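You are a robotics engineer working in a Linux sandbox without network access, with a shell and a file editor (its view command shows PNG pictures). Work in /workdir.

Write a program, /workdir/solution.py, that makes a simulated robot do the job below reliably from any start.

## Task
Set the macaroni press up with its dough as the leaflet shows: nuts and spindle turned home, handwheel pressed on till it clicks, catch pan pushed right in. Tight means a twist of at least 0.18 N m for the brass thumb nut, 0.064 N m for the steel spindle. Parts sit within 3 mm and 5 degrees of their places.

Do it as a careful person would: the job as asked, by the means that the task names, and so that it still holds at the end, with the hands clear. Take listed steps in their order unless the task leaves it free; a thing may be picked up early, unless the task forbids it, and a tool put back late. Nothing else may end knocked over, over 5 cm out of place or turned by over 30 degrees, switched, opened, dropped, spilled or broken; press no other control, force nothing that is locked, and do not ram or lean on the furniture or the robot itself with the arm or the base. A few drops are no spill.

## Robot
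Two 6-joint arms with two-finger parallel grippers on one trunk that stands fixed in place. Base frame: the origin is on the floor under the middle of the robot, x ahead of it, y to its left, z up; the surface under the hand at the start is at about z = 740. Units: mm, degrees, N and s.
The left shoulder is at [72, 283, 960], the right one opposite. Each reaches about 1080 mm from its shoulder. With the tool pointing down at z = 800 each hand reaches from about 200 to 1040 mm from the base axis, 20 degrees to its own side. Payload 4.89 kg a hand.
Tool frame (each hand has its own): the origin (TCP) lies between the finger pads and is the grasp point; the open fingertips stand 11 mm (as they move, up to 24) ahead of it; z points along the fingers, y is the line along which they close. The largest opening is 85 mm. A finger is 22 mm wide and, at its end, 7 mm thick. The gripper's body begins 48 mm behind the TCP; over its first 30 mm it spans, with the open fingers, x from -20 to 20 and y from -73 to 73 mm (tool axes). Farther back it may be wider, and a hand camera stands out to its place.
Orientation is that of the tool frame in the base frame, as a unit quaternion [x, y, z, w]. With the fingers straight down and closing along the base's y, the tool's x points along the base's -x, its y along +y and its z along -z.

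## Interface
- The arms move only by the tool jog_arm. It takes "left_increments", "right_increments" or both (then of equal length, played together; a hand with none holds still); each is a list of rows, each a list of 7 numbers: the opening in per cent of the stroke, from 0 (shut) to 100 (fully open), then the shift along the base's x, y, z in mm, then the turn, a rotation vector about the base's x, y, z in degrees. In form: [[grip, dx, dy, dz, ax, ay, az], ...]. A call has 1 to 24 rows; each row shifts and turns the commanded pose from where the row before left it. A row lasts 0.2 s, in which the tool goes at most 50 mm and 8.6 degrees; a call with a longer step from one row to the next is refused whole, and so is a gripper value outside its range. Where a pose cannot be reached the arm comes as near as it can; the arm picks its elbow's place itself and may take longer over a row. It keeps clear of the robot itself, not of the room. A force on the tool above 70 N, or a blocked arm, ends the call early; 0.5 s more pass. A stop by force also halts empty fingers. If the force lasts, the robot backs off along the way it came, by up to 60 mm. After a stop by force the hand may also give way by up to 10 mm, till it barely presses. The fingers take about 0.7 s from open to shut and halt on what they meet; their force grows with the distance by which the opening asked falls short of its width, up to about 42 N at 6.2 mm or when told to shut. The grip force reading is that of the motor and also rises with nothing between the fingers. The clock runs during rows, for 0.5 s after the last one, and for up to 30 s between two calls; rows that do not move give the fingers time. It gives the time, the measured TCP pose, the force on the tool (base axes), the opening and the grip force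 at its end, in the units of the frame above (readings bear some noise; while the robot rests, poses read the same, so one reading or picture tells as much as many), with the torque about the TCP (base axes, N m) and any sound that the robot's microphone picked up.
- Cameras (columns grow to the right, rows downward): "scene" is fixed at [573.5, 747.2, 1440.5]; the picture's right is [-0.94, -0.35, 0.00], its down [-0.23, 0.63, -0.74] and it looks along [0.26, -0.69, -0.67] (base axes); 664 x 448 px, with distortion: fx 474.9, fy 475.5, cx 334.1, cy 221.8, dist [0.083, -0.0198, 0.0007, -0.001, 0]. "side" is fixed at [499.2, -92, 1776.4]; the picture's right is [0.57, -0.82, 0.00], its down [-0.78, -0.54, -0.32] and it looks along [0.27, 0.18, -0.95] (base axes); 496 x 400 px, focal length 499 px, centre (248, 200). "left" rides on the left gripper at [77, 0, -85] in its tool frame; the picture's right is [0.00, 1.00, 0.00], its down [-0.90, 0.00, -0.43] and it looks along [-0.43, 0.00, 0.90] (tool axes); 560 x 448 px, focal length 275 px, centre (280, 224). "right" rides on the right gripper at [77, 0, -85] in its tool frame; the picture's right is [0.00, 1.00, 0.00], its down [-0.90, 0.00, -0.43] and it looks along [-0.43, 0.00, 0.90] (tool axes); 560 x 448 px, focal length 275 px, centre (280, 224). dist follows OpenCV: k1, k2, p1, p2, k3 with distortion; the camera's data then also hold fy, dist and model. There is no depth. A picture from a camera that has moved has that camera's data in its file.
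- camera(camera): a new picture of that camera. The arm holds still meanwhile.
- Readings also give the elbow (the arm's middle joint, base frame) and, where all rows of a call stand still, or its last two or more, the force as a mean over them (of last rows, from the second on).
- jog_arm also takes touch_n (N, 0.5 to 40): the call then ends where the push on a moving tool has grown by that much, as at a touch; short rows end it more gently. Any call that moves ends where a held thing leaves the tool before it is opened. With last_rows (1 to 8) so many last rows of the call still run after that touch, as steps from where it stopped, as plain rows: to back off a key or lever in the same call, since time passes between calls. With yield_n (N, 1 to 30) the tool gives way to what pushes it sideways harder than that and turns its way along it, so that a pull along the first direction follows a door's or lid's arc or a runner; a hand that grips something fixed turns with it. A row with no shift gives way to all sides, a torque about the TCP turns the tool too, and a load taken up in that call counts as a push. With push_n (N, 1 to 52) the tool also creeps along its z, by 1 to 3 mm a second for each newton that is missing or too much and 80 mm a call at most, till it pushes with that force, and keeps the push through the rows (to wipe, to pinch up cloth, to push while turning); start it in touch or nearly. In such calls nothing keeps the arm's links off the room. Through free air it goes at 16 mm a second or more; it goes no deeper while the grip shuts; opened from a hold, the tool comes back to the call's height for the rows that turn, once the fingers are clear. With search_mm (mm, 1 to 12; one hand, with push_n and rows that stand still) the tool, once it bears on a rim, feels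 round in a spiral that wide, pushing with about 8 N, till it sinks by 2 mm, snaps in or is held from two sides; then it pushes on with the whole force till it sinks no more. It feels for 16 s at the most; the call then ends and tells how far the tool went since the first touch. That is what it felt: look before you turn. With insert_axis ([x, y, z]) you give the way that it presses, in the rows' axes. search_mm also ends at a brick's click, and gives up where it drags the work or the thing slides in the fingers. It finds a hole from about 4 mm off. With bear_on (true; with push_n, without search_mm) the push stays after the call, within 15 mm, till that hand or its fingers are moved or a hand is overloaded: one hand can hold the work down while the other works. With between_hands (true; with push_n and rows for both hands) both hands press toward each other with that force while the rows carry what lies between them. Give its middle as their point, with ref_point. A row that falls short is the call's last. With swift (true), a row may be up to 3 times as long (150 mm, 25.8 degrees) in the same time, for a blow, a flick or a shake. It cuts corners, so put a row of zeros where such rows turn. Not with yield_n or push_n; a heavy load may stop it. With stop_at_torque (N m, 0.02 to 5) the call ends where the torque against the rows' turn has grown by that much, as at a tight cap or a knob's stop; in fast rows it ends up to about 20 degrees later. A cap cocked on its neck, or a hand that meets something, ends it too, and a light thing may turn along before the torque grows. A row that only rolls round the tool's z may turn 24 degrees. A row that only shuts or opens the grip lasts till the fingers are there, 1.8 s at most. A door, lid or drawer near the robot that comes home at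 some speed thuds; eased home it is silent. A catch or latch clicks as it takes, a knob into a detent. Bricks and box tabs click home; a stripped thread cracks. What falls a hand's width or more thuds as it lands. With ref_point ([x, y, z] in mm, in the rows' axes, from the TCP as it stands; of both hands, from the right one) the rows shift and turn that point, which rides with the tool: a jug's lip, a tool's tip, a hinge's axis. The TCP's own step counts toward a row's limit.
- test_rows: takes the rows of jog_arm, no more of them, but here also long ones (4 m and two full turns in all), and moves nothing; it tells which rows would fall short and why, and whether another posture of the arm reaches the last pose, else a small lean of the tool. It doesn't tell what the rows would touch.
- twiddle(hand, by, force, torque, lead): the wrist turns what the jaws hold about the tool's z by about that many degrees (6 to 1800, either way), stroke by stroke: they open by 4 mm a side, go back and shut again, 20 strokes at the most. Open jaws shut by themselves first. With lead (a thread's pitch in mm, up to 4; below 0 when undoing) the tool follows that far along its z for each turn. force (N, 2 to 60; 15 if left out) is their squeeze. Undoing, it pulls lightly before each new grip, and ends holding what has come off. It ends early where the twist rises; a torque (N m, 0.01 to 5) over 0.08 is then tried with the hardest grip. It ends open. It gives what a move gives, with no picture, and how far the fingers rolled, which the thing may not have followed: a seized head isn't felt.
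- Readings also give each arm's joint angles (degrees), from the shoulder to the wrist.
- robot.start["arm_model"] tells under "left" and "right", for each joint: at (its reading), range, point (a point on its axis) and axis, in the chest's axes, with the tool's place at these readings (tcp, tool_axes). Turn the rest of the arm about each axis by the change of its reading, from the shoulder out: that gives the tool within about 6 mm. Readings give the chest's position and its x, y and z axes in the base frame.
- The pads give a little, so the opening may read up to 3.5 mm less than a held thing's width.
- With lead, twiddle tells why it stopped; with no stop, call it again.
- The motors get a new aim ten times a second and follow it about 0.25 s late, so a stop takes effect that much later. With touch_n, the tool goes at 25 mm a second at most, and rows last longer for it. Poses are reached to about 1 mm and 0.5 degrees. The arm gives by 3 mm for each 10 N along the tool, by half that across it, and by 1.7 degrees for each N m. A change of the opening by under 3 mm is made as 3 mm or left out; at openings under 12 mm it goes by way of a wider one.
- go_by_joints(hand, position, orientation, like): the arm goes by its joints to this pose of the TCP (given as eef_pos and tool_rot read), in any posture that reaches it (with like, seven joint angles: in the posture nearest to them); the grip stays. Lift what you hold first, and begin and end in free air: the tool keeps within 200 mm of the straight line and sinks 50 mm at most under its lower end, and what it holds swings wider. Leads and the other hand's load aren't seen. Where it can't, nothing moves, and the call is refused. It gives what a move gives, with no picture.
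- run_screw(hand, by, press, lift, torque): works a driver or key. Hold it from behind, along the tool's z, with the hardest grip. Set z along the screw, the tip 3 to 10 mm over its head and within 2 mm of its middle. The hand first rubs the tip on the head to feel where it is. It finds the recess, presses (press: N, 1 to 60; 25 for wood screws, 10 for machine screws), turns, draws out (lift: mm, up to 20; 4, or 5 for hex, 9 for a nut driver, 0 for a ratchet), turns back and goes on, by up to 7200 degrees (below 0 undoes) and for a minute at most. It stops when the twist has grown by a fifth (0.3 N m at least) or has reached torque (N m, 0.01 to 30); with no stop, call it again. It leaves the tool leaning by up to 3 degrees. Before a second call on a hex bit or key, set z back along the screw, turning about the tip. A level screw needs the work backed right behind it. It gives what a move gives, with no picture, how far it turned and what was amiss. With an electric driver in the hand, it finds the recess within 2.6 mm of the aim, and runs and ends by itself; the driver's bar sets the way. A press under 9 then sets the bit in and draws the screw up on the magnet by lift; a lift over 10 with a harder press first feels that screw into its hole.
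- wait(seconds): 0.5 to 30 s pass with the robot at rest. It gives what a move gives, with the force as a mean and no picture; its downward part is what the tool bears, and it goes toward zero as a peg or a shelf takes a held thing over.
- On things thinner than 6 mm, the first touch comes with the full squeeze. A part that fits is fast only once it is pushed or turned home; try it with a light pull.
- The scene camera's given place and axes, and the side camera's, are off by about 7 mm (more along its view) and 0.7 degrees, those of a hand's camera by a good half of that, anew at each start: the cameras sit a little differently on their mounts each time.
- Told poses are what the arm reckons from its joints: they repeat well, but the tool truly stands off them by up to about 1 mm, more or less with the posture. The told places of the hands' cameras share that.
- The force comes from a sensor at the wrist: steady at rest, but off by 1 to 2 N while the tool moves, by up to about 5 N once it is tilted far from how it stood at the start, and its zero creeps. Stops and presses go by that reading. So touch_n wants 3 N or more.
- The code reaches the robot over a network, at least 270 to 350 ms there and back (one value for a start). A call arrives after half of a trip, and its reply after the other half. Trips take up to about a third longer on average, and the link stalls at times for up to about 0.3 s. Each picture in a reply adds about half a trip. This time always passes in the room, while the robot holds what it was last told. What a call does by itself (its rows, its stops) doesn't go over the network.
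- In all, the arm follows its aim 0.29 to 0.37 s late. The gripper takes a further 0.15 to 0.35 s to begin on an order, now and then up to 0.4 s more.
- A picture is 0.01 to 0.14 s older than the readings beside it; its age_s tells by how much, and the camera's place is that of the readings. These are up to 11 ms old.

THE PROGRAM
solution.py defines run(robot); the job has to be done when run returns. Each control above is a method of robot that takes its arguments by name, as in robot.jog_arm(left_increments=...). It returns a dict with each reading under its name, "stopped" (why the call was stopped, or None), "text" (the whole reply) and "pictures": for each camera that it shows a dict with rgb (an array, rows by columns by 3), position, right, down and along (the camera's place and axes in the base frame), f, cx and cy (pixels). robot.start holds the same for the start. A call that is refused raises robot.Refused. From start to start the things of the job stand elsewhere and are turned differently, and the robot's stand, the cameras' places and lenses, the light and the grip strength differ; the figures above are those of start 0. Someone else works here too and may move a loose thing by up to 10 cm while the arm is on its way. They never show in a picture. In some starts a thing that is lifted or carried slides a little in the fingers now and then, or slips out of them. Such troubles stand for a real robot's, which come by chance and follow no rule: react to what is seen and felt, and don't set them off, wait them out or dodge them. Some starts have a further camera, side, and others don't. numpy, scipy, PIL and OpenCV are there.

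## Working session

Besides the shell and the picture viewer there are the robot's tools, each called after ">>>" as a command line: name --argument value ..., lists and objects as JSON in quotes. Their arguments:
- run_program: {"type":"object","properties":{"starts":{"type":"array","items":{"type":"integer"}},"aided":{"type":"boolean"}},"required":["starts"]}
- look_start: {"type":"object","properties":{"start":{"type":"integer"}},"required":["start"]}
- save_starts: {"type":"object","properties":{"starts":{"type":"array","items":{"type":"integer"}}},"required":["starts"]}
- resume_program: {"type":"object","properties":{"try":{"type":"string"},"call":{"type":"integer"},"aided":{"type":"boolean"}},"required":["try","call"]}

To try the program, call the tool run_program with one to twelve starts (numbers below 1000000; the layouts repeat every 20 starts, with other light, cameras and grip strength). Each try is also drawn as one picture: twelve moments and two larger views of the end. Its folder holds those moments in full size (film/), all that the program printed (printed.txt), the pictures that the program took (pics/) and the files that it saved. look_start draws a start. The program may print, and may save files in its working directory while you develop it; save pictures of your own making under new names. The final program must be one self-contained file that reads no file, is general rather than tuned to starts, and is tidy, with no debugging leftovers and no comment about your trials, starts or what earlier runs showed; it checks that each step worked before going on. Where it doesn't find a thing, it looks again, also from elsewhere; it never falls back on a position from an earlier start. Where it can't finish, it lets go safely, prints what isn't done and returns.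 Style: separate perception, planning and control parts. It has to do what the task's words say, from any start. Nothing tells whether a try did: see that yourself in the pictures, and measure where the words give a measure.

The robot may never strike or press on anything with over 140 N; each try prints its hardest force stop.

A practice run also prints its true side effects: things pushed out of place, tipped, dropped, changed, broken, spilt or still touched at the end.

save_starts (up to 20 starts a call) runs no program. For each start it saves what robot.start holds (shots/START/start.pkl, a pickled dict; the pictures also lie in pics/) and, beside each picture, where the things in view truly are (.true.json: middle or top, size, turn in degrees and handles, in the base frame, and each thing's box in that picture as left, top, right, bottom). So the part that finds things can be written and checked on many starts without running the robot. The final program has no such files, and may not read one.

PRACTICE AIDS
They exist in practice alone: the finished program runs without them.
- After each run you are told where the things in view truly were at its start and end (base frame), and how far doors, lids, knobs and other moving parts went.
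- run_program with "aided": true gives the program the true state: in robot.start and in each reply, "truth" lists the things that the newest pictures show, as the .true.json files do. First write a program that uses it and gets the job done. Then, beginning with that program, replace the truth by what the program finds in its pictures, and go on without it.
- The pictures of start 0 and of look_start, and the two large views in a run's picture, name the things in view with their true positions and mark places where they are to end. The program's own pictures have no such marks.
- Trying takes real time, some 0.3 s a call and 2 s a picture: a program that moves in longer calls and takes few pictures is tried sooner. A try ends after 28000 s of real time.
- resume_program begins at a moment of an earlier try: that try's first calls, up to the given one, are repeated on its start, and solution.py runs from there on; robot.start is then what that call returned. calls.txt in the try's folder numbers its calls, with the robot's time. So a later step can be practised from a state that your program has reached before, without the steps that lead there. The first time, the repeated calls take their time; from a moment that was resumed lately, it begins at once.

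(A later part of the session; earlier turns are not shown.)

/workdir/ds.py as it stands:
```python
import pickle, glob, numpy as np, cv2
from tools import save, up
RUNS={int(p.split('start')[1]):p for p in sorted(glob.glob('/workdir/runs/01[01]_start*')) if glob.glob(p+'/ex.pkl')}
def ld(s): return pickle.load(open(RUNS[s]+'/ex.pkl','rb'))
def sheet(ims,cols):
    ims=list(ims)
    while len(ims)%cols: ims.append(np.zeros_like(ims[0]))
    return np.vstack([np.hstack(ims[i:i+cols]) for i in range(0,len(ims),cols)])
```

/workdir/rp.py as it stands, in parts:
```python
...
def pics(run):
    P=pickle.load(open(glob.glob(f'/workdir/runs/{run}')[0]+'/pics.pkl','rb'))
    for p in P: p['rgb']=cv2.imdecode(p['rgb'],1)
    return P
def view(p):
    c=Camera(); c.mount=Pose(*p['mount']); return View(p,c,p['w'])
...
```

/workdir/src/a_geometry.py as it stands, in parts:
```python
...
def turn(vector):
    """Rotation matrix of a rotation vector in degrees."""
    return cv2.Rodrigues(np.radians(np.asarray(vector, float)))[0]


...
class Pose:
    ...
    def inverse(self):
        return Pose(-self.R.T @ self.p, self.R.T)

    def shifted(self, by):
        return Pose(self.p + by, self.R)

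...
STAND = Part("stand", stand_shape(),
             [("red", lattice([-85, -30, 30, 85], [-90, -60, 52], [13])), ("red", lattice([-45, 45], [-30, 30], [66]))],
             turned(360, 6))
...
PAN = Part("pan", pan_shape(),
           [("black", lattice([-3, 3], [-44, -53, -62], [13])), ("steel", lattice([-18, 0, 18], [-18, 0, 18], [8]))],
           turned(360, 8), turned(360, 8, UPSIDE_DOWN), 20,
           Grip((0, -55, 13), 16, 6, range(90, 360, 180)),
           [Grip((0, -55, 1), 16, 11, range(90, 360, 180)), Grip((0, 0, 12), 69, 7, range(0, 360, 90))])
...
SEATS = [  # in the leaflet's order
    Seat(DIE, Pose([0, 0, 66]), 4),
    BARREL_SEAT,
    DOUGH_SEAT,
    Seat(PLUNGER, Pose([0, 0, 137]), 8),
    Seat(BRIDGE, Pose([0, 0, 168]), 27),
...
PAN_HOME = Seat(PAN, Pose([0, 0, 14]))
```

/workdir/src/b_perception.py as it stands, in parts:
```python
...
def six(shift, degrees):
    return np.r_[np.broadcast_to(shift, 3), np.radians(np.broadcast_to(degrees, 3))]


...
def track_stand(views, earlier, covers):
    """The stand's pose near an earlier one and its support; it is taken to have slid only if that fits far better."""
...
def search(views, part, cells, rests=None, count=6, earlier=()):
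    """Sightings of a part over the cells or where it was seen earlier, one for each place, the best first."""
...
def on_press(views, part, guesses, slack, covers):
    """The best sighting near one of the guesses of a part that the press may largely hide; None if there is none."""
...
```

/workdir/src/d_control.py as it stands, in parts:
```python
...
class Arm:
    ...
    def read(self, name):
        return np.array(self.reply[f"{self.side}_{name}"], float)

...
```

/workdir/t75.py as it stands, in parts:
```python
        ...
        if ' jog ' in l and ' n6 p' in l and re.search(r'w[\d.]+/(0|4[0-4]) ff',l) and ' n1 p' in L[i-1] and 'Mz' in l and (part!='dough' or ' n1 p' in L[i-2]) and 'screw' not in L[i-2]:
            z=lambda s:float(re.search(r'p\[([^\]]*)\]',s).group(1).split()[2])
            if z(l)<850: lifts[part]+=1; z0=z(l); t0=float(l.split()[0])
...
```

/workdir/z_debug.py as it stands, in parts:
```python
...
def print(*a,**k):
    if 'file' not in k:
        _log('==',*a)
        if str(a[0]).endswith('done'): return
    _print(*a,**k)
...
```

```bash
cd /workdir && cat z_debug.py x_slip.py rp.py && ls runs | tail -30 && cat lg.sh
```

```text
# ---------------------------------------------------------------- development only
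import pickle as _pk, traceback as _tb, time as _time
np.set_printoptions(precision=2,suppress=True,linewidth=200)
_LOG=open('log.txt','w'); _PICS=[]; _T=[0.0]; _TRUTH={}
def _log(*a): print(f'{_T[0]:6.1f}',*a,file=_LOG,flush=True)
def _ps(p): return 'None' if p is None else f'{p.p.round(1)} y{p.yaw:.0f} t{p.tilt:.1f}'
def _wrap(owner,name,after):
    f=owner[name] if isinstance(owner,dict) else getattr(owner,name)
    def g(*a,**k):
        r=f(*a,**k); after(r,*a,**k); return r
    if isinstance(owner,dict): owner[name]=g
    else: setattr(owner,name,g)
def _truth(reply):
    for t in reply.get('truth') or []:
        if 'nut' in t['name']: _TRUTH.setdefault('nut',{})[t['centre'][2]>900,round(t['centre'][0]/40),round(t['centre'][1]/40)]=t
        else: _TRUTH[t['name'].split()[-1]]=t
    _TRUTH['last']=reply.get('truth')
def _tr(name): return [(*map(int,t['centre']),int(t.get('yaw')),int(t.get('tilt'))) for t in _TRUTH.get('last') or [] if t['name'].endswith(name)]
def _jog(r,arm,steps,**o):
    _T[0]=arm.reply.get('time_s',_T[0]); _truth(arm.reply)
    _log(f'  jog {arm.side[0]} n{len(steps)} {o or ""} p{arm.pose.p.round(1)} roll{arm.roll:.0f} w{arm.read("gripper_width")}/{arm.opening:.0f} ff{arm.read("finger_force")} F{arm.read("contact_force")} Mz{arm.read("moment")[2]}',(r or '')[:130],arm.reply.get('heard') or '')
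_wrap(Arm,'jog',_jog)
def _look(arm):
    r=arm.robot.camera(camera=arm.side); pic=r['pictures'][arm.side]; _truth(r)
    v=View(pic,arm.camera,arm.read('gripper_width')); v.index=len(_PICS); g=arm.grasp
    _PICS.append(dict(pic,rgb=cv2.imencode('.png',pic['rgb'])[1],side=arm.side,w=float(arm.read('gripper_width')),mount=(arm.camera.mount.p,arm.camera.mount.R),truth=r.get('truth'),
        stand=arm.scene.stand and (arm.scene.stand.p,arm.scene.stand.R),seated=len(arm.scene.seated),held=g and (g.part.name,g.hold.p,g.hold.R)))
    _log(f' look #{v.index} {arm.side[0]}',(v.tool.p-arm.pose.p).round(1)); return v
Arm.look=_look
G=globals()
_wrap(G,'search',lambda r,views,part,*a,**k:len(views) not in (2,4) and _log(' search',part.name,[v.index for v in views],[f'{s.score:.2f} {_ps(s.pose)}' for s in r[:3]]))
_wrap(G,'recognise',lambda r,views,part,*c:_log(' recognise',part.name,[v.index for v in views],r and f'{r.score:.2f} ev{evidence(views,r):.0f} t{r.pose.tilt:.0f} {r.middle.round(1)}',_tr(part.name)))
_wrap(G,'calibrate',lambda r,cam,*a:_log(' calibrate',_ps(r[0]),f'{r[1]:.2f}',gap(NOMINAL_MOUNT,cam.mount)*[1,1,1,57,57,57]))
_wrap(G,'held_pose',lambda r,v,part,e,pv,sq:_log(' held',part.name,f'{r[1]:.2f}',gap(e,r[0])*[1,1,1,57,57,57],'at',(v.tool@r[0])([0,0,part.height/2]).round(1),f't{(v.tool@r[0]).tilt:.0f}',_tr(part.name)))
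for _n in ('plan_grasp','plan_pan_grasp'):
    _wrap(G,_n,lambda r,*a:_log(' grasp',f'{r[0]:.2f}',r[1] and f'grip {r[1].grip.middle} lean {r[1].lean} spare {r[1].spare} {_ps(r[1].tool)}'))
for _n in ('plan_seating','plan_put_down','plan_pan_push'):
    _wrap(G,_n,lambda r,*a,_n=_n:_log(' '+_n,f'{r[0]:.2f}',_ps(r[1])))
_wrap(G,'plan_pan_turn',lambda r,*a:_log(' pan turn',r))
_wrap(G,'height_over_seat',lambda r,v,seat,*a:_log(' seat check',seat.part.name,r,_tr(seat.part.name)))
_wrap(G,'dough_offset',lambda r,v,h:_log(' dough offset',r[:2].round(1),'|%.1f|'%np.linalg.norm(r),'barrel',(fit([v],BARREL.shape,h.shifted(-UP*12),six([1.5,1.5,.3],.05),(4,3,2,1.5,1.5))[0].p-h.p)[:2].round(1),_tr('dough'),_tr('barrel'),_tr('stand')))
_wrap(G,'on_press',lambda r,v,part,*a:_log(' on press',part.name,r and f'{r.score:.2f} {_ps(r.pose)}'))
_wrap(G,'track_stand',lambda r,v,e,c:_log(' stand',_ps(r[0]),'moved %.1f'%np.linalg.norm((r[0].p-e.p)[:2]),_tr('stand'),'%.2f'%r[1]))
_wrap(Job,'pan_pose',lambda r,j:_log(' pan on stand',_ps(r),_tr('pan')))
_wrap(Job,'lower',lambda r,j,a,seat,tool:_log(' lowered',seat.part.name,(a.pose.p-tool.p).round(1),_tr(seat.part.name)))
_wrap(Screwing,'_turn',lambda r,s,*a,**k:_log(f' screw height {s.height:.1f} twist {s.arm.read("moment")[2]-s.zero:.2f}',_tr('nut' if s.thread.pitch<2 else 'spindle')))
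_print=print
def print(*a,**k):
    if 'file' not in k:
        _log('==',*a)
        if str(a[0]).endswith('done'): return
    _print(*a,**k)
_run=run
def run(robot):
    try: _run(robot)
    except Exception: _log(_tb.format_exc()); _print(_tb.format_exc()[-600:])
    finally: _log('END'); _pk.dump(_PICS,open('pics.pkl','wb'))

_move=Arm.move; _DROPS={}; _RNG=[]
def _slipmove(self,steps):
    if not _RNG and self.scene.stand: _RNG.append(np.random.default_rng(int(abs(self.scene.stand.p[0])*1e4)))
    g=self.grasp
    if g and len(steps)>12 and g.part.name in _PARTS and _DROPS.get(g.part.name,0)<_MOST and _RNG[0].random()<_P:
        _DROPS[g.part.name]=_DROPS.get(g.part.name,0)+1
        _move(self,steps[:int(_RNG[0].integers(3,min(len(steps)-3,22)))])
        keep=self.opening; self.opening=min(OPEN,self.read('gripper_width')+8); self.jog(pause(1)); self.look()
        _log('FORCED DROP',g.part.name,_ps(self.pose),_tr(g.part.name))
        self.opening=keep; self.jog(pause(1))
        raise Setback('forced drop')
    _move(self,steps)
Arm.move=_slipmove
_PARTS=['die','barrel','plunger','bridge','nut','spindle','handwheel','pan','dough']; _MOST=1; _P=0.5
from dev import *
def pics(run):
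    P=pickle.load(open(glob.glob(f'/workdir/runs/{run}')[0]+'/pics.pkl','rb'))
    for p in P: p['rgb']=cv2.imdecode(p['rgb'],1)
    return P
def view(p):
    c=Camera(); c.mount=Pose(*p['mount']); return View(p,c,p['w'])
def crop(v,point,half,k):
    q=v.project(np.array(point,float)); return up(cv2.getRectSubPix(v.rgb,(2*half,2*half),tuple(map(float,q))),k)
def ptruth(p,n): return [t for t in p['truth'] or [] if t['name'].endswith(n)]
031_start192
031_start196
032_start201
032_start203
032_start204
032_start207
032_start208
032_start210
032_start213
032_start217
032_start218
032_start219
033_start222
033_start223
033_start224
033_start227
033_start228
033_start230
033_start233
033_start236
033_start238
033_start239
034_start240
034_start241
034_start245
034_start246
034_start251
034_start252
034_start255
034_start258
#!/bin/bash
# lg.sh run from to [pattern to drop]
awk -v a=$2 -v b=$3 '$1+0>=a && $1+0<=b' runs/$1/log.txt | grep -v -E "${4:-XXXX}" | sed -e 's/stopped in row/ROW/; s/(right hand)//; s/(left hand)//; s/  */ /g; s/; the commanded.*//; s/the force on the tool changed by.*/TOUCH/; s/the torque grew.*/TORQUE/' | cut -c1-${W:-170}
```

```bash
cd /workdir && grep -h " grasp " runs/03[0-3]_*/log.txt | grep "lean 0 " | awk '{print $3}' | sort -n | awk '{a[NR]=$1} END{print NR; for(p=50;p<=100;p+=5) printf "%s%% %s  ", p, a[int(NR*p/100)]; print ""}'; grep " grasp " runs/03[0-4]_*/log.txt | awk '$3>0.9' | cut -c1-130 | head -50; echo; grep -h "touch_n': 4" runs/03[0-4]_*/log.txt | grep " n9 \| n10 \| n8 " | sed 's/; the commanded.*//; s/the force on.*/TOUCH/' | cut -c1-150 | head -5; cp -r src src_v7
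```

```text
318
50% 0.02  55% 0.02  60% 0.03  65% 0.05  70% 0.08  75% 0.09  80% 0.09  85% 0.12  90% 0.17  95% 0.21  100% 6.80  
runs/030_start180/log.txt:  68.0  grasp 0.10 grip (0, -55, 13) lean 15 spare 20 [754.3 312.9 780. ] y-179 t165.3
runs/030_start180/log.txt:  81.7  grasp 0.04 grip (0, 0, 8) lean 0 spare 20 [620.9 346.1 775.3] y160 t180.0
runs/030_start180/log.txt: 129.6  grasp 0.00 grip (0, 0, 60) lean 0 spare 20 [847.3 216.1 817.2] y-180 t180.0
runs/030_start180/log.txt: 174.8  grasp 0.00 grip (0, 0, 41) lean 0 spare 20 [696.8 354.2 803.4] y-180 t180.0
runs/030_start180/log.txt: 243.1  grasp 0.02 grip (0, 0, 23) lean 0 spare 20 [601.6 241.2 787.9] y-178 t161.0
runs/030_start180/log.txt: 286.7  grasp 0.00 grip (0, 0, 23) lean 0 spare 20 [539.9 241.4 782.6] y180 t179.6
runs/030_start180/log.txt: 338.1  grasp 0.17 grip (0, 0, 7) lean 0 spare 20 [ 641.6 -207.7  775.8] y-88 t180.0
runs/030_start180/log.txt: 385.0  grasp 0.09 grip (0, 0, 11) lean 0 spare 20 [ 740.2 -233.5  776.9] y165 t180.0
runs/030_start180/log.txt: 541.1  grasp 0.37 grip (0, 0, 11) lean 0 spare 20 [ 730.7 -137.4  776.9] y-135 t180.0
runs/030_start180/log.txt: 699.8  grasp 0.00 grip (0, 0, 68) lean 0 spare 20 [ 812.7 -258.4  832.3] y-178 t180.0
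runs/030_start180/log.txt: 829.0  grasp 0.32 grip (0, 0, 20.5) lean 15 spare 20 [ 868.1 -159.6  774.4] y178 t170.6
runs/030_start180/log.txt: 872.8  grasp 0.01 grip (0, 0, 20.5) lean 0 spare 20 [ 704.2 -189.8  779.9] y-177 t180.0
runs/030_start180/log.txt: 927.5  grasp 0.10 grip (0, -55, 13) lean 15 spare 20 [754.8 313.1 779.9] y-180 t165.0
runs/030_start182/log.txt:  67.8  grasp 0.09 grip (0, -55, 13) lean 15 spare 20 [722.4 208.1 780.6] y169 t165.4
runs/030_start182/log.txt:  82.4  grasp 0.02 grip (0, 0, 8) lean 0 spare 20 [592.5  73.7 775.3] y165 t180.0
runs/030_start182/log.txt: 126.7  grasp 0.00 grip (0, 0, 60) lean 0 spare 20 [791.4  34.8 817.5] y165 t180.0
runs/030_start182/log.txt: 170.3  grasp 0.00 grip (0, 0, 41) lean 0 spare 20 [648.8 177.3 803.3] y165 t180.0
runs/030_start182/log.txt: 218.0  grasp 0.00 grip (0, 0, 23) lean 0 spare 20 [701.   64.5 791.6] y165 t180.0
runs/030_start182/log.txt: 265.3  grasp 0.22 grip (0, 0, 7) lean 0 spare 20 [ 580.5 -351.9  775.6] y87 t180.0
runs/030_start182/log.txt: 310.9  grasp 0.14 grip (0, 0, 11) lean 0 spare 20 [ 677.6 -273.6  776.8] y-135 t180.0
runs/030_start182/log.txt: 462.4  grasp 0.09 grip (0, 0, 11) lean 0 spare 20 [ 667.4 -424.   776.8] y-180 t180.0
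runs/030_start182/log.txt: 617.1  grasp 0.00 grip (0, 0, 68) lean 0 spare 20 [ 759.  -413.4  832.3] y-178 t180.0
runs/030_start182/log.txt: 724.6  grasp 0.01 grip (0, 0, 20.5) lean 0 spare 20 [ 777.3 -341.9  779.6] y-151 t180.0
runs/030_start182/log.txt: 773.3  grasp 0.10 grip (0, -55, 13) lean 15 spare 20 [722.3 208.7 780. ] y169 t165.0
runs/030_start185/log.txt:  68.0  grasp 0.17 grip (0, -55, 13) lean 15 spare 20 [632.4 376.7 776.6] y171 t159.4
runs/030_start185/log.txt:  99.2  grasp 0.04 grip (0, 0, 8) lean 0 spare 20 [503.7 189.1 772.3] y-164 t158.8
runs/030_start185/log.txt: 142.5  grasp 0.02 grip (0, 0, 8) lean 0 spare 20 [496.   97.9 766.3] y165 t180.0
runs/030_start185/log.txt: 186.3  grasp 0.00 grip (0, 0, 60) lean 0 spare 20 [745.  217.4 817.3] y180 t180.0
runs/030_start185/log.txt: 247.6  grasp 0.88 grip (0, 0, 27.5) lean 45 spare 20 [539.4 423.4 772.9] y-106 t133.1
runs/030_start185/log.txt: 297.1  grasp 0.00 grip (0, 0, 41) lean 0 spare 20 [538.2 496.8 794.3] y-150 t180.0
runs/030_start185/log.txt: 350.2  grasp 0.00 grip (0, 0, 23) lean 0 spare 20 [638.6 214.1 791.6] y171 t180.0
runs/030_start185/log.txt: 399.5  grasp 0.21 grip (0, 0, 7) lean 0 spare 20 [ 536.7 -168.6  775.8] y101 t180.0
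runs/030_start185/log.txt: 445.6  grasp 0.08 grip (0, 0, 11) lean 0 spare 20 [ 600.2 -297.2  776.9] y180 t180.0
runs/030_start185/log.txt: 588.1  grasp 0.10 grip (0, 0, 11) lean 0 spare 20 [ 631.8 -142.   776.9] y-161 t180.0
runs/030_start185/log.txt: 739.1  grasp 0.00 grip (0, 0, 68) lean 0 spare 20 [ 718.4 -280.1  832.4] y176 t180.0
runs/030_start185/log.txt: 846.2  grasp 0.00 grip (0, 0, 20.5) lean 0 spare 20 [ 763.7 -171.6  779.7] y-165 t180.0
runs/030_start185/log.txt: 908.8  grasp 0.17 grip (0, -55, 13) lean 20 spare 20 [630.  377.4 775.3] y172 t153.9
runs/030_start186/log.txt:  69.5  grasp 0.12 grip (0, -55, 13) lean 20 spare 20 [746.3 166.4 786.1] y-86 t168.7
runs/030_start186/log.txt:  83.7  grasp 0.02 grip (0, 0, 8) lean 0 spare 20 [521.2  73.5 775.3] y155 t180.0
runs/030_start186/log.txt: 128.4  grasp 0.04 grip (0, 0, 8) lean 0 spare 20 [503.2  74.8 771.7] y-165 t161.6
runs/030_start186/log.txt: 186.7  grasp 0.06 grip (0, 0, 8) lean 0 spare 20 [453.9  80.2 766.2] y-135 t180.0
runs/030_start186/log.txt: 215.4  grasp 0.02 grip (0, 0, 8) lean 0 spare 20 [440.9 151.3 766.2] y165 t180.0
runs/030_start186/log.txt: 276.7  grasp 0.01 grip (0, 0, 60) lean 0 spare 20 [763.3  27.5 814.2] y166 t163.8
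runs/030_start186/log.txt: 319.2  grasp 0.00 grip (0, 0, 60) lean 0 spare 20 [586.3 147.6 817.2] y165 t180.0
runs/030_start186/log.txt: 380.3  grasp 0.88 grip (0, 0, 27.5) lean 45 spare 20 [520.7 256.6 773.1] y109 t133.1
runs/030_start186/log.txt: 430.7  grasp 0.00 grip (0, 0, 41) lean 0 spare 20 [464.5 212.  794.5] y165 t180.0
runs/030_start186/log.txt: 480.4  grasp 0.00 grip (0, 0, 23) lean 0 spare 20 [635.8  35.6 791.7] y150 t180.0
runs/030_start186/log.txt: 528.4  grasp 0.18 grip (0, 0, 7) lean 0 spare 20 [ 548.9 -368.2  775.7] y97 t180.0
runs/030_start186/log.txt: 574.0  grasp 0.09 grip (0, 0, 11) lean 0 spare 20 [ 628.5 -397.9  776.8] y173 t180.0
runs/030_start186/log.txt: 725.6  grasp 0.13 grip (0, 0, 11) lean 0 spare 20 [ 632.3 -275.3  776.8] y-130 t180.0

 970.0   jog l n9 {'touch_n': 4} p[608.6  -0.4 785.6] roll-36 w15.9/0 ff45.5 F[-0.1  0.9  0.6] Mz-0.03 stopped in row 9 (left hand): TOUCH
 810.4   jog l n9 {'touch_n': 4} p[655.8 -43.2 786. ] roll49 w16.0/0 ff45.9 F[1.  0.3 1.3] Mz-0.01 stopped in row 9 (left hand): TOUCH
 952.1   jog l n9 {'touch_n': 4} p[691.1 114.7 785.5] roll89 w15.9/0 ff34.9 F[-1.6  0.4  2.2] Mz0.05  
1096.2   jog l n9 {'touch_n': 4} p[546.8  24.3 785.4] roll-29 w16.0/0 ff36.0 F[-0.5 -0.5  1.1] Mz0.03 stopped in row 9 (left hand): TOUCH
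1283.2   jog l n9 {'touch_n': 4} p[700.7  60.3 786.2] roll88 w16.0/0 ff29.6 F[-0.1 -0.5  1. ] Mz0.03 stopped in row 9 (left hand): TOUCH
```

```bash
cd /workdir && for r in runs/03[0-4]_*; do grep -B14 -m1 "pan on stand" $r/log.txt | grep "touch_n': 4" | tail -1 | sed 's/; the commanded.*//; s/the force on.*/TOUCH/' | awk -v r=$r '{print substr(r,6), $0}' | cut -c1-160; done | sed 's/{.touch_n.: 4} //; s/  */ /g' | head -45
```

```text
030_start180 970.0 jog l n9 p[608.6 -0.4 785.6] roll-36 w15.9/0 ff45.5 F[-0.1 0.9 0.6] Mz-0.03 stopped in row 9 (left hand): TOUCH
030_start182 810.4 jog l n9 p[655.8 -43.2 786. ] roll49 w16.0/0 ff45.9 F[1. 0.3 1.3] Mz-0.01 stopped in row 9 (left hand): TOUCH
030_start185 952.1 jog l n9 p[691.1 114.7 785.5] roll89 w15.9/0 ff34.9 F[-1.6 0.4 2.2] Mz0.05 
030_start189 1096.2 jog l n9 p[546.8 24.3 785.4] roll-29 w16.0/0 ff36.0 F[-0.5 -0.5 1.1] Mz0.03 stopped in row 9 (left hand): TOUCH
030_start191 1283.2 jog l n9 p[700.7 60.3 786.2] roll88 w16.0/0 ff29.6 F[-0.1 -0.5 1. ] Mz0.03 stopped in row 9 (left hand): TOUCH
030_start192 853.6 jog l n10 p[614.7 49.2 789.6] roll49 w16.0/0 ff43.5 F[-0.8 0.9 0.1] Mz0.09 stopped in row 10 (left hand): TOUCH
030_start194 824.2 jog l n8 p[606.3 -24.6 784.3] roll-106 w16.1/0 ff38.4 F[-1.1 0.7 0.9] Mz-0.02 stopped in row 8 (left hand): TOUCH
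030_start195 909.6 jog l n9 p[573.3 56.1 785.1] roll54 w16.0/0 ff33.7 F[0.5 0.7 0.9] Mz-0.02 stopped in row 9 (left hand): TOUCH
030_start196 1103.1 jog l n9 p[569. 194. 790.] roll-78 w16.0/0 ff53.7 F[0.7 0.2 1. ] Mz0.0 stopped in row 7 (left hand): TOUCH
032_start201 805.8 jog l n9 p[ 582.2 -116.8 787.3] roll54 w16.0/0 ff41.0 F[ 1.4 -0.5 1.6] Mz0.08 stopped in row 8 (left hand): TOUCH
032_start203 256.1 jog l n10 p[ 753.9 -100.1 786.6] roll31 w16.0/0 ff48.8 F[ 0.1 -0.1 1.1] Mz0.01 stopped in row 10 (left hand): TOUCH
032_start204 1031.4 jog l n9 p[561.5 53.2 787.1] roll-18 w16.1/0 ff43.7 F[-0.2 -0.3 0.2] Mz0.0 stopped in row 9 (left hand): TOUCH
032_start207 1012.9 jog l n10 p[551.5 52.4 784.6] roll39 w15.9/0 ff49.0 F[0.2 0.1 0.6] Mz0.03 stopped in row 10 (left hand): TOUCH
032_start208 179.1 jog l n9 p[790.5 27.4 785.9] roll-24 w16.0/0 ff48.2 F[-0.4 0.1 1.1] Mz0.04 stopped in row 9 (left hand): TOUCH
032_start210 987.4 jog l n9 p[634.1 8.2 787. ] roll-108 w15.9/0 ff31.9 F[-0.7 1.3 0.2] Mz0.07 stopped in row 7 (left hand): TOUCH
032_start213 920.4 jog l n9 p[602.7 122.9 784.8] roll66 w16.0/0 ff41.9 F[-0.8 -0.9 0.6] Mz0.02 stopped in row 9 (left hand): TOUCH
032_start217 713.0 jog l n9 p[ 733.9 -123.3 785.3] roll-136 w16.0/0 ff39.0 F[-0.3 0.5 0.9] Mz-0.02 stopped in row 9 (left hand): TOUCH
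032_start219 918.2 jog l n9 p[686.9 -89.6 785.1] roll-35 w16.0/0 ff43.6 F[ 1.9 -0.5 -0.9] Mz0.02 stopped in row 9 (left hand): TOUCH
033_start222 868.9 jog l n9 p[657.6 -43.4 785.8] roll49 w16.0/0 ff34.4 F[1.1 1. 0. ] Mz-0.01 stopped in row 9 (left hand): TOUCH
033_start223 833.0 jog l n8 p[ 751.7 -101.2 785.6] roll-148 w16.0/0 ff45.1 F[0. 0.2 0.4] Mz0.01 stopped in row 8 (left hand): TOUCH
033_start224 1097.2 jog l n9 p[566.1 54. 786.2] roll-18 w16.1/0 ff26.8 F[ 0. -1.6 1.4] Mz0.01 stopped in row 9 (left hand): TOUCH
033_start227 1071.6 jog l n10 p[551.1 49. 785. ] roll38 w16.0/0 ff32.7 F[ 2.1 -0.3 0.1] Mz-0.03 stopped in row 10 (left hand): TOUCH
033_start228 180.9 jog l n9 p[790.8 26.9 786.4] roll-24 w16.0/0 ff43.0 F[ 1.5 -0.1 0.7] Mz0.01 stopped in row 9 (left hand): TOUCH
033_start233 924.8 jog l n9 p[601.7 123.1 785.4] roll67 w16.0/0 ff35.2 F[-0.9 -1.1 1.4] Mz0.07 stopped in row 9 (left hand): TOUCH
033_start236 964.1 jog l n8 p[568.1 192.2 783.8] roll-79 w16.0/0 ff40.2 F[-1.1 0.5 1.3] Mz0.11 stopped in row 8 (left hand): TOUCH
033_start239 1033.5 jog l n9 p[681.3 -92.2 785.2] roll-34 w16.1/0 ff41.4 F[ 2.2 -2.2 -1.3] Mz0.16 stopped in row 9 (left hand): TOUCH
```

```bash
cd /workdir && W=150 ./lg.sh 030_start196 1085 1135 'look|stand \[|n1 ' ; echo; W=150 ./lg.sh 030_start192 838 872 'look|stand \[|n1 '; grep -h "pan on stand" runs/03[0-4]_*/log.txt | awk '{print $5,$6,$7,$8,$9,$10}' | tr -d '[]' | awk '{printf "%s | ", $0} END{print ""}' | sed 's/ ([0-9,(]*//g' | cut -c1-2600
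```

```text
1086.8 jog l n26 p[573.3 223.8 895.3] roll-75 w16.0/0 ff53.8 F[0.5 0.1 0.9] Mz-0.02 
1086.8 held pan 0.68 [0. 0. 0. 0. 0. 0.] at [563.2 162. 875.4] t0 []
1090.0 jog l n8 p[573.7 223.5 854.4] roll-75 w16.0/0 ff53.4 F[ 0.3 -0.1 0.4] Mz-0.01 
1095.0 jog l n20 {'touch_n': 5.0} p[574.3 223.2 794.1] roll-75 w16.0/0 ff53.8 F[ 0.7 -0.1 0.3] Mz-0.03 
1096.6 jog l n2 p[574.2 223.2 794.2] roll-75 w16.0/0 ff53.7 F[ 1. -0.3 0.6] Mz-0.05 
1099.5 jog l n10 {'touch_n': 5.0} p[568.5 194.4 795.1] roll-79 w16.0/0 ff53.8 F[0.3 0.5 0.2] Mz0.0 
1101.0 jog l n2 p[568.5 194.4 795.2] roll-79 w16.0/0 ff53.9 F[0.4 0.6 0.2] Mz-0.02 
1103.1 jog l n9 {'touch_n': 4} p[569. 194. 790.] roll-78 w16.0/0 ff53.7 F[0.7 0.2 1. ] Mz0.0 ROW 7 : TOUCH
1107.5 jog l n7 p[569.3 193.9 830.3] roll-78 w35.6/36 ff0.1 F[ 0.5 -0.3 0.5] Mz-0.04 
1116.5 jog l n35 p[560.7 140.1 999.3] roll113 w84.8/85 ff0.0 F[0.6 1.2 0. ] Mz0.03 
1120.5 jog l n12 p[560.2 140.2 999.5] roll54 w84.8/85 ff0.0 F[ 0.9 0.6 -0.2] Mz0.03 
1120.5 on press pan 0.87 [558.4 135.2 754.4] y170 t2.1
1120.5 plan_pan_push 0.16 [560.3 169.8 786.6] y81 t157.7
1120.5 plan_pan_push 0.53 [578.9 160.1 785.7] y163 t139.0
1132.6 jog l n23 p[570.1 233.2 821.7] roll100 w0.0/0 ff43.2 F[0.9 0. 1.3] Mz-0.02 

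 839.4 jog l n7 p[602.4 77.1 858.7] roll51 w16.0/0 ff43.7 F[-0.7 1.3 -1.4] Mz0.04 
 844.6 jog l n21 {'touch_n': 5.0} p[602.7 77. 797.6] roll51 w16.0/0 ff43.9 F[-0.6 2.1 -1.1] Mz0.05 
 846.0 jog l n2 p[602.6 77. 797.7] roll51 w16.0/0 ff43.3 F[-0.6 2.1 -0.8] Mz0.05 
 849.2 jog l n11 {'touch_n': 5.0} p[614.4 49.9 799.2] roll49 w16.0/0 ff43.6 F[-1. 1.6 -1.2] Mz0.07 
 850.6 jog l n2 p[614.5 49.9 799. ] roll49 w16.0/0 ff43.9 F[-1.1 1.9 -1.6] Mz0.06 
 853.6 jog l n10 {'touch_n': 4} p[614.7 49.2 789.6] roll49 w16.0/0 ff43.5 F[-0.8 0.9 0.1] Mz0.09 ROW 10 : TOUCH
 857.8 jog l n7 p[614.6 48.6 829.9] roll48 w36.0/36 ff0.0 F[-1.1 1.1 -0.8] Mz0.06 
 861.4 jog l n13 p[634.8 -0.1 999. ] roll72 w85.2/85 ff0.0 F[-0.9 0.9 0.1] Mz0.03 
 865.4 jog l n12 p[634.9 -1. 999.8] roll12 w85.2/85 ff0.0 F[-1. 0.9 0.6] Mz0.0 
 865.4 on press pan 0.86 [637.6 -6. 754.3] y-157 t1.8
 865.4 plan_pan_push 0.14 [619.5 25.4 786.3] y112 t157.7
 865.4 plan_pan_push 0.26 [613. 20.2 786.4] y-147 t144.5
 0.5 -55.2 14.7 y-0 t1.6 |  1. 0.8 13.9 y-2 t0.1 |  0.9 -51.7 14.8 y-0 t1.6 |  0.1 -0.7 14.7 y1 t0.6 |  -0.3 -51.5 14.5 y0 t2.1 | -1.8 0.4 13.8 y1 t0.7  |  0.3 -66.3 15.  y0 | -1.3 -0.4 14.2 y1 t0.4  |  0.1 -52.4 14.2 y-0 t1.8 | -0.4 -0.4 14.5 y1 t0.6  |  0.6 -54. 14.9 y-0 t1.7 | -1.3 0.1 14.4 y1 t0.3  |  -0.6 -53.1 14.6 y1 t1.8 | -0.5 1.2 14.2 y1 t0.4  |  -0.6 -51.1 13.5 y-1 t1.6 |  0.1 -51.2 14.1 y-1 t1.7 |  0.4 -0.8 14.4 y-1 t0.5 |  0.2 -51.9 14.7 y0 t1.8 | -0.2 0.1 14.1 y0 t0.2  |  0.6 -54.5 14.3 y-0 t2.1 | -1.2 -0.2 14.2 y1 t0.3  |  -0.7 -54.3 14.5 y0 t0.7 |  -0.8 -54.1 14.2 y0 t0.5 |  0.7 -0.3 13.7 y-1 t0.3 |  0.5 -49.6 14.9 y0 t0.9 |  0.5 -49.2 14.4 y-0 t0.5 |  2.2 -1.3 14.1 y-2 t0.2 |  1.5 -53.1 14.9 y-0 t1.2 | -0.1 -0.3 14.5 y0 t0.6 |  0.2 -50.1 15.3 y0 t1.9 |  0.9 1. 14.5 y0 t0.7 |  0.2 -51.5 14.9 y0 t0.8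 |  0.2 -52.9 15.5 y1 t1.0 |  0.6 -52. 15.9 y0 t0.6 |  1.5 -2.9 14.1 y-0 t0.2 | -0.3 -1.2 13.9 y2 t0.3 |  0. -1.2 14.1 y1 t0.7 |  0.5 -54.1 13.9 y1 t1.5 | -0.8 -1. 14.4 y1 t0.4 |  -0.5 -52.5 15.  y0 |  0.2 -0.3 14.2 y-1 t0.4 |  -0.1 -55.3 14.  y-0 |  0.2 -55. 13.6 y-0 t2.2 |  0.5 -0.5 14.  y-1 |  0.2 -53.4 14.2 y-0 t2.3 | -0.3 -0.5 14.4 y1 t0.8 |  0.1 -51.9 15.3 y-0 t1.8 | -1.1 1. 14.3 y0 t0.6 |  0.3 -51.6 15.  y-1 |  0.2 -49.3 15.1 y-1 t0.3 |  1.3 0. 13.9 y-0 t0.4 |  0.9 -51.1 14.4 y1 t1.4 |  0.4 -0.8 14.4 y-1 t0.8 |  0.8 -51.9 15.  y0 |  0.4 1.7 14.2 y0 t0.4 |  0.1 -51.1 14.5 y0 t0.2 |  0.2 -52.2 14.6 y0 t0.9 |  0.6 -52.9 15.1 y0 t1.5 | -0.3 -1.5 14.  y2 t0.1 |  1.7 -0.6 13.7 y-1 t0.2 |  0.5 -0. 13.7 y-0 t0.2 | None 245, 756, 82, 10) |  0.7 -54.8 14.5 y-0 t1.7 | -0.7 -0.2 14.3 y1 t0.3 |  -0.1 -53.6 15.  y-0 | -0.6 0. 14.1 y0 t0.2 |  -0.4 -53.2 14.5 y-0 t2.1 | -1.4 0.1 14.2 y2 t0.4 | None 236, 759, 8, 0) | None 138, 754, 33, 9) |  0.8 -52.1 14.  y-0 | -0.1 -0.5 14.3 y1 t0.4 | None 153, 754, -88, 9) | None 153, 754, -88, 9) |  1.3 -53.1 13.4 y-0 t1.8 |  0.8 -0.3 14.7 y-1 t0.7 | None 158, 759, 53, 0) |  -0.2 -53.3 15.  y0 |  -0.2 -52.6 14.6 y0 t0.9 |  1. -0.2 14.1 y-0 t0.3 | None 258, 759, -96, 0) |  0.6 -52.6 15.  y0 | -1.1 -0.7 14.8 y1 t0.6 | None 51, 760, -156, 16) |  -0.5 -53.6 14.7 y-0 t2.0 | -0.1 1.4 14.3 y0 t0.4 | None 347, 753, -167, 8) |  0.3 -53.4 14.3 y0 t1.5 | -1.1 0.3 14.2 y2 t0.5 | None -115, 761, -5, 6) |  -1.8 -49.8 14.3 y-1 t2.4 |  -2.1 -50. 14.5 y-1 t2.6 | None 21, 769, 12, 9) | -0.4 1.2 14.4 y-2 t0.5 | None 28, 769, 11, 9) | None 28, 769, 11, 9) | None 28, 769, 11, 9) |  0.2 4.7 14.2 y-2 t0.1 | None 28, 769, 11, 9) | None 28, 769, 11, 9) |  0. 4.7 14.3 y-2 t0.2 |  0.1 5.2 14.3 y-2 t0.3 | 
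```

```bash
cd /workdir && cat dev.py | head -30; grep -h "pan on stand" runs/03[2-4]_*/log.txt | grep -v None | grep -E " -[456][0-9]\." | sed 's/.*stand//; s/  */ /g' | awk '{printf "%s |", $0} END{print ""}' | sed -E 's/\[\([0-9]+, -?[0-9]+, //g' | cut -c1-1500; W=170 ./lg.sh 034_start258 0 99999 'n1 ' | grep -B22 -m1 "pan on stand \[" | cut -c1-170
```

```text
import glob
for f in sorted(glob.glob('/workdir/src/[a-z]_*.py')): exec(compile(open(f).read(),f,'exec'))
from ds import *
np.set_printoptions(precision=2,suppress=True,linewidth=170)
def tru(d,n,key='start'):
    return [t for t in d[key]['truth'] if t['name'].endswith(n)]
def stand_true(d):
    t=tru(d,'stand')[0]; R=turn(UP*t['yaw']); return Pose(np.r_[t['centre'][:2],TABLE]+20*R[:,1],R)
def draw(view,items,k=3,crop=None,pad=15,size=None):
    im=up(view.rgb,k).copy(); allp=[]
    for shape,pose in items:
        P,px,n=expected_edges(view,shape,pose); allp.append(px)
        for q in px: cv2.circle(im,tuple(((q+0.5)*k*4-2).astype(int)),3,(0,255,255),-1,cv2.LINE_AA,2)
    if size:
        a=np.vstack(allp); c=(a.min(0)+a.max(0))/2*k if len(a) else np.array([280,224])*k
        return cv2.getRectSubPix(im,(size,size),tuple(map(float,c)))
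    return im
CAL=pickle.load(open('/workdir/cal.pkl','rb'))
def camera_of(s,side):
    c=Camera(); c.mount=Pose(*CAL[s,side][:2]); return c
def stand_of(s,side): return Pose(*CAL[s,side][2:])
SIDE=dict(die='left',barrel='left',dough='left',plunger='left',pan='left',bridge='right',nut0='right',nut1='right',spindle='right',handwheel='right')
def true_of(d,n,key='start'):
    t=tru(d,n.rstrip('01'),key); return t[int(n[-1])] if n.startswith('nut') else t[0]
 [ -0.7 -54.3 14.5] y0 t0.7 764, -7, 0)] | [ -0.8 -54.1 14.2] y0 t0.5 764, -7, 0)] | [ 0.5 -49.6 14.9] y0 t0.9 764, 31, 0)] | [ 0.5 -49.2 14.4] y-0 t0.5 764, 31, 0)] | [ 1.5 -53.1 14.9] y-0 t1.2 764, -97, 0)] | [ 0.2 -50.1 15.3] y0 t1.9 764, -151, 0)] | [ 0.2 -51.5 14.9] y0 t0.8 764, 96, 0)] | [ 0.2 -52.9 15.5] y1 t1.0 764, 96, 0)] | [ 0.6 -52. 15.9] y0 t0.6 764, 96, 0)] | [ 0.5 -54.1 13.9] y1 t1.5 764, 180, 0)] | [ -0.5 -52.5 15. ] y0 t2.1 764, -168, 0)] | [ -0.1 -55.3 14. ] y-0 t2.0 764, 12, 0)] | [ 0.2 -55. 13.6] y-0 t2.2 764, 12, 0)] | [ 0.2 -53.4 14.2] y-0 t2.3 764, -87, 0)] | [ 0.1 -51.9 15.3] y-0 t1.8 764, -164, 0)] | [ 0.3 -51.6 15. ] y-1 t0.8 764, 30, 0)] | [ 0.2 -49.3 15.1] y-1 t0.3 764, 30, 0)] | [ 0.9 -51.1 14.4] y1 t1.4 764, -97, 0)] | [ 0.8 -51.9 15. ] y0 t1.9 764, -149, 0)] | [ 0.1 -51.1 14.5] y0 t0.2 764, 95, 0)] | [ 0.2 -52.2 14.6] y0 t0.9 764, 95, 0)] | [ 0.6 -52.9 15.1] y0 t1.5 764, 95, 0)] | [ 0.7 -54.8 14.5] y-0 t1.7 764, -180, 0)] | [ -0.1 -53.6 15. ] y-0 t1.9 764, -169, 0)] | [ -0.4 -53.2 14.5] y-0 t2.1 764, 171, 0)] | [ 0.8 -52.1 14. ] y-0 t2.5 764, -87, 0)] | [ 1.3 -53.1 13.4] y-0 t1.8 764, -82, 0)] | [ -0.2 -53.3 15. ] y0 t1.7 764, -7, 0)] | [ -0.2 -52.6 14.6] y0 t0.9 764, -7, 0)] | [ 0.6 -52.6 15. ] y0 t2.0 764, 168, 0)] | [ -0.5 -53.6 14.7] y-0 t2.0 764, -158, 0)] | [ 0.3 -53.4 14.3] y0 t1.5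 764, -164, 0)] | [ -1.8 -49.8 14.3] y-1 t2.4 766, 12, 6)] | [ -2.1 -50. 14.5] y-1 t2.6 766, 12, 6)] |
1205.0 jog r n14 p[ 727.4 -173.3 826.7] roll-81 w36.4/36 ff0.2 F[-0.1 -0.3 -0.6] Mz0.01 
1205.0 look #118 r [-2.2 3.4 0.4]
1209.0 jog r n13 {'touch_n': 5.0} p[ 728.7 -159.5 778.7] roll-80 w36.4/36 ff0.1 F[ 0.1 -0.1 -0.6] Mz0.01 
1210.4 jog r n2 p[ 728.8 -159.6 778.7] roll-80 w36.4/36 ff0.2 F[-0.2 0.1 -0.5] Mz0.0 
1214.3 jog r n6 p[ 728.6 -159.4 803.9] roll-80 w16.1/0 ff31.8 F[ 0. 0.3 -2. ] Mz-0.02 
1218.3 jog r n15 p[ 795.9 -101.4 896.5] roll-92 w16.1/0 ff32.0 F[ 0.7 0.4 -0.9] Mz0.02 
1218.3 look #119 r [-3.4 2.8 0.2]
1218.3 held pan 0.00 [0. 0. 0. 0. 0. 0.] at [779.6 -41.1 875.7] t0 [(784, -60, 874, 12, 1)]
1218.3 stand [763.3 36.2 739.1] y13 t0.0 moved 1.3 [(767, 15, 837, 13, 0)] 0.75
1221.8 jog r n8 p[ 793.1 -101.6 855.7] roll-92 w16.1/0 ff32.1 F[ 0.5 0.6 -1.2] Mz0.02 
1227.0 jog r n21 {'touch_n': 4} p[ 793.9 -101.7 794.5] roll-91 w16.1/0 ff32.0 F[ 0.9 0.6 -1.1] Mz0.02 
1228.3 jog r n2 p[ 793.9 -101.7 794.6] roll-91 w16.1/0 ff32.5 F[ 0.7 0.6 -0.9] Mz0.02 
1231.4 jog r n11 {'touch_n': 4} p[786.7 -71.8 795.4] roll-90 w16.1/0 ff32.5 F[ 0.9 0.1 -2.1] Mz0.02 
1232.7 jog r n2 p[786.7 -71.8 795.3] roll-90 w16.1/0 ff32.0 F[ 0.9 0.1 -2. ] Mz0.01 
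1234.7 jog r n9 {'touch_n': 4} p[787.4 -71.5 791.1] roll-90 w16.1/0 ff31.0 F[ 0.5 -0.1 -0.6] Mz0.01 ROW 6 : TOUCH
1239.0 jog r n7 p[787.1 -71.7 831.7] roll-90 w36.0/36 ff0.0 F[ 0.1 0.1 -0.4] Mz-0.02 
1242.8 jog r n14 p[775.9 -22.2 998.8] roll-52 w85.0/85 ff0.2 F[ 1.1 -0.1 -0.9] Mz-0.01 
1242.8 look #120 r [-1.8 1.6 -0.1]
1246.6 jog r n12 p[775.9 -22.2 998.9] roll-113 w85.0/85 ff0.1 F[ 0.5 -0.5 -1. ] Mz-0.02 
1246.6 look #121 r [-3.9 1.3 -0. ]
1246.6 stand [763.5 33.9 739.8] y13 t0.0 moved 2.3 [(767, 15, 837, 13, 0)] 0.76
1246.6 on press pan 0.71 [772.8 -15.1 754.1] y11 t2.4
1246.6 pan on stand [ -1.8 -49.8 14.3] y-1 t2.4 [(774, -32, 766, 12, 6)]
```

```bash
cd /workdir && cat > t80.py <<'E'
import glob,re,sys
from rp import *
for r in sorted(glob.glob('runs/03[0-4]_*')):
    L=open(r+'/log.txt').read().split('\n'); P=None
    for i,l in enumerate(L):
        if 'pan on stand [' in l and re.search(r' -[456]\d\.',l.split(']')[0]):
            looks=[int(re.search(r'#(\d+)',x).group(1)) for x in L[i-8:i] if 'look #' in x][-2:]
            J=[k for k in range(i-16,i) if "'touch_n': 4" in L[k]]
            z=lambda s: float(re.search(r'p\[([^\]]*)\]',s).group(1).split()[2])
            left=13-(z(L[J[-1]-1])-z(L[J[-1]])) if J else np.nan
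            P=P or pics(r[5:]); V=[view(P[k]) for k in looks]; st=Pose(*P[looks[-1]]['stand'])
            cov=[(STAND.shape,st)]+[(s.part.shape,st@s.pose) for s in SEATS[:P[looks[-1]]['seated']]]
            st=track_stand(V,st,cov[1:])[0]; cov=[(STAND.shape,st)]+[(s.part.shape,st@s.pose) for s in SEATS[:P[looks[-1]]['seated']]]
            out=[]
            for sl,rolls in (([1,1,3],[0]),([3,3,3],[0]),([2,2,3],[-6,0,6])):
                g=[st@PAN_HOME.pose.shifted([0,-w,0])@Pose([0,0,abs(a)/2],turn([0,a,0])) for w in range(42,72,6) for a in rolls]
                s=on_press(V,PAN,g,six([2,4,1],sl),cov); p=st.inverse()@s.pose
                out.append(f'{s.score:.2f} z{p.p[2]:.1f} roll{np.degrees(p.R[2,0]):5.1f} pitch{np.degrees(p.R[2,1]):5.1f}')
            print(r[5:].replace('_start',' '),f'left {left:4.1f} |',' | '.join(out),flush=True)
E
OMP_NUM_THREADS=1 timeout 550 python t80.py
```

```text
030 180 left  3.1 | 0.86 z14.6 roll  0.8 pitch -1.3 | 0.87 z13.5 roll  2.2 pitch -3.8 | 0.87 z13.7 roll  1.8 pitch -3.3
030 182 left  4.0 | 0.87 z14.9 roll -0.9 pitch -1.4 | 0.87 z14.8 roll -1.5 pitch -2.6 | 0.87 z16.3 roll -2.7 pitch -1.9
030 185 left  2.1 | 0.87 z14.6 roll -0.1 pitch -2.1 | 0.83 z15.1 roll -2.2 pitch -2.0 | 0.87 z15.7 roll  1.7 pitch -3.4
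030 186 left  nan | 0.64 z15.1 roll  0.9 pitch  1.3 | 0.64 z15.2 roll  1.8 pitch  2.5 | 0.64 z15.2 roll  1.6 pitch  2.2
030 189 left  4.2 | 0.83 z14.3 roll  0.3 pitch -1.8 | 0.83 z14.0 roll  1.1 pitch -2.7 | 0.83 z14.1 roll  1.0 pitch -2.7
030 191 left  4.4 | 0.88 z15.0 roll  0.6 pitch -1.6 | 0.89 z14.9 roll  1.0 pitch -3.9 | 0.89 z14.9 roll  0.9 pitch -3.5
030 192 left  3.6 | 0.86 z14.6 roll -1.0 pitch -1.5 | 0.87 z14.3 roll -1.4 pitch -4.2 | 0.87 z14.5 roll -1.3 pitch -3.6
030 194 left  5.4 | 0.68 z13.4 roll  0.2 pitch -1.6 | 0.69 z13.1 roll  0.4 pitch -3.2 | 0.69 z13.3 roll  0.6 pitch -2.8
030 194 left  nan | 0.65 z14.1 roll  1.0 pitch -1.5 | 0.66 z14.0 roll  3.1 pitch -2.8 | 0.67 z13.9 roll  2.6 pitch -2.6
030 195 left  3.4 | 0.89 z14.7 roll -0.7 pitch -1.6 | 0.90 z14.5 roll -1.1 pitch -3.5 | 0.90 z14.6 roll -1.0 pitch -3.3
030 196 left  7.8 | 0.87 z14.4 roll  0.7 pitch -1.9 | 0.88 z14.4 roll  1.2 pitch -3.9 | 0.88 z14.4 roll  1.2 pitch -3.6
032 201 left  6.0 | 0.66 z14.7 roll  0.4 pitch -0.7 | 0.66 z14.0 roll  1.2 pitch -1.5 | 0.67 z16.3 roll  1.0 pitch -0.9
032 201 left  nan | 0.65 z14.5 roll  0.4 pitch -0.3 | 0.66 z14.1 roll  1.1 pitch -1.1 | 0.66 z16.0 roll  1.3 pitch -0.0
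032 203 left  2.9 | 0.77 z14.9 roll  0.7 pitch -0.5 | 0.76 z14.8 roll  1.0 pitch -2.1 | 0.79 z16.3 roll  0.7 pitch  1.5
032 203 left  nan | 0.74 z14.5 roll  0.5 pitch -0.2 | 0.75 z14.1 roll  0.7 pitch -4.1 | 0.75 z14.1 roll  0.7 pitch -3.4
032 204 left  5.0 | 0.79 z14.9 roll  0.6 pitch -0.9 | 0.79 z14.9 roll  1.2 pitch -2.1 | 0.79 z14.9 roll  1.1 pitch -1.9
032 207 left  2.2 | 0.86 z15.3 roll -0.6 pitch -1.8 | 0.86 z15.2 roll -0.9 pitch -3.3 | 0.86 z16.7 roll -2.2 pitch -2.7
032 208 left  3.8 | 0.77 z14.9 roll -0.8 pitch -0.3 | 0.77 z14.8 roll -1.5 pitch -1.0 | 0.77 z16.2 roll -2.2 pitch -0.4
032 208 left  nan | 0.76 z15.6 roll -0.4 pitch -1.0 | 0.77 z15.6 roll -0.5 pitch -2.3 | 0.77 z15.6 roll -0.5 pitch -1.9
032 208 left  nan | 0.74 z16.0 roll -0.4 pitch  0.5 | 0.75 z15.4 roll -0.4 pitch -3.5 | 0.75 z15.3 roll -0.3 pitch -2.9
032 210 left  7.2 | 0.72 z14.1 roll -1.0 pitch -1.2 | 0.73 z13.8 roll -3.5 pitch -2.4 | 0.74 z16.4 roll -4.2 pitch -1.8
032 213 left  3.1 | 0.86 z15.1 roll -1.1 pitch -1.8 | 0.87 z14.8 roll -1.8 pitch -4.2 | 0.87 z14.9 roll -1.7 pitch -3.8
032 217 left  2.7 | 0.62 z14.1 roll  1.7 pitch -0.7 | 0.65 z14.6 roll  4.2 pitch -1.8 | 0.65 z16.6 roll  5.7 pitch -1.2
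032 217 left  nan | 0.62 z13.9 roll  2.0 pitch -0.3 | 0.67 z14.2 roll  4.9 pitch -1.2 | 0.65 z16.1 roll  6.7 pitch -1.3
032 219 left  3.2 | 0.85 z14.1 roll  1.2 pitch -2.0 | 0.85 z13.9 roll  1.8 pitch -3.4 | 0.85 z14.0 roll  1.7 pitch -2.8
033 222 left  3.3 | 0.86 z15.3 roll -0.8 pitch  1.6 | 0.86 z15.9 roll -1.9 pitch  3.6 | 0.87 z16.8 roll -0.1 pitch  3.8
033 223 left  4.1 | 0.73 z15.0 roll  0.4 pitch  0.7 | 0.72 z14.8 roll  0.2 pitch -1.4 | 0.74 z16.8 roll  3.8 pitch  2.6
033 223 left  nan | 0.70 z15.1 roll -0.0 pitch -0.3 | 0.72 z14.8 roll -0.5 pitch -4.4 | 0.72 z17.1 roll  4.8 pitch  2.7
033 224 left  4.4 | 0.75 z14.4 roll  0.6 pitch -1.3 | 0.76 z14.2 roll  1.4 pitch -3.1 | 0.76 z14.3 roll  1.2 pitch -2.5
033 227 left  1.5 | 0.87 z15.0 roll -0.9 pitch -1.7 | 0.88 z14.8 roll -1.1 pitch -4.4 | 0.89 z17.2 roll -3.0 pitch  3.5
033 228 left  3.9 | 0.74 z14.5 roll  0.1 pitch -0.1 | 0.73 z14.4 roll  0.1 pitch -0.3 | 0.73 z14.4 roll  0.1 pitch -0.3
033 228 left  nan | 0.71 z14.6 roll  0.0 pitch -0.9 | 0.71 z14.5 roll  0.0 pitch -2.0 | 0.71 z16.7 roll -1.1 pitch -1.4
033 228 left  nan | 0.67 z15.1 roll  0.9 pitch -1.2 | 0.68 z14.6 roll  2.3 pitch -3.1 | 0.68 z14.7 roll  1.8 pitch -2.5
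033 230 left  4.0 | 0.84 z14.5 roll  0.8 pitch -1.6 | 0.85 z14.2 roll  1.1 pitch -4.5 | 0.85 z14.4 roll  1.2 pitch -4.0
033 233 left  2.6 | 0.84 z15.0 roll -0.8 pitch -1.8 | 0.85 z14.9 roll -1.2 pitch -3.6 | 0.85 z16.5 roll -2.5 pitch -2.9
033 236 left  3.7 | 0.84 z14.5 roll -0.6 pitch -2.0 | 0.85 z14.7 roll -1.9 pitch -3.6 | 0.85 z14.7 roll -1.8 pitch -3.2
033 239 left  4.0 | 0.83 z14.0 roll  1.3 pitch -2.1 | 0.84 z14.3 roll  3.0 pitch -4.0 | 0.84 z16.7 roll  4.5 pitch -3.3
034 240 left  2.1 | 0.79 z13.4 roll  0.6 pitch -1.7 | 0.80 z13.3 roll  1.0 pitch -3.4 | 0.83 z17.7 roll  8.8 pitch -3.4
034 241 left  3.1 | 0.85 z15.0 roll -0.8 pitch -1.5 | 0.87 z14.8 roll -1.3 pitch -3.7 | 0.87 z14.8 roll -1.2 pitch -3.3
034 241 left  nan | 0.86 z14.6 roll -0.9 pitch -0.1 | 0.86 z14.4 roll -1.3 pitch -3.7 | 0.86 z14.4 roll -1.1 pitch -2.7
034 251 left  2.7 | 0.83 z15.0 roll  0.9 pitch -1.8 | 0.84 z14.8 roll  1.5 pitch -3.8 | 0.84 z14.9 roll  1.4 pitch -3.4
034 252 left  3.3 | 0.89 z14.7 roll -1.3 pitch -1.5 | 0.90 z14.6 roll -1.7 pitch -3.6 | 0.90 z14.6 roll -1.6 pitch -3.1
034 255 left  7.9 | 0.88 z14.3 roll -0.9 pitch -1.1 | 0.89 z14.1 roll -1.3 pitch -4.2 | 0.89 z14.1 roll -1.2 pitch -3.7
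034 258 left  8.8 | 0.71 z14.3 roll  0.9 pitch -2.2 | 0.71 z15.2 roll -2.2 pitch -5.2 | 0.79 z17.2 roll  3.6 pitch -3.7
034 258 left  nan | 0.72 z14.5 roll  1.2 pitch -2.3 | 0.71 z15.2 roll  0.2 pitch -4.7 | 0.79 z17.0 roll  4.0 pitch -3.6
```

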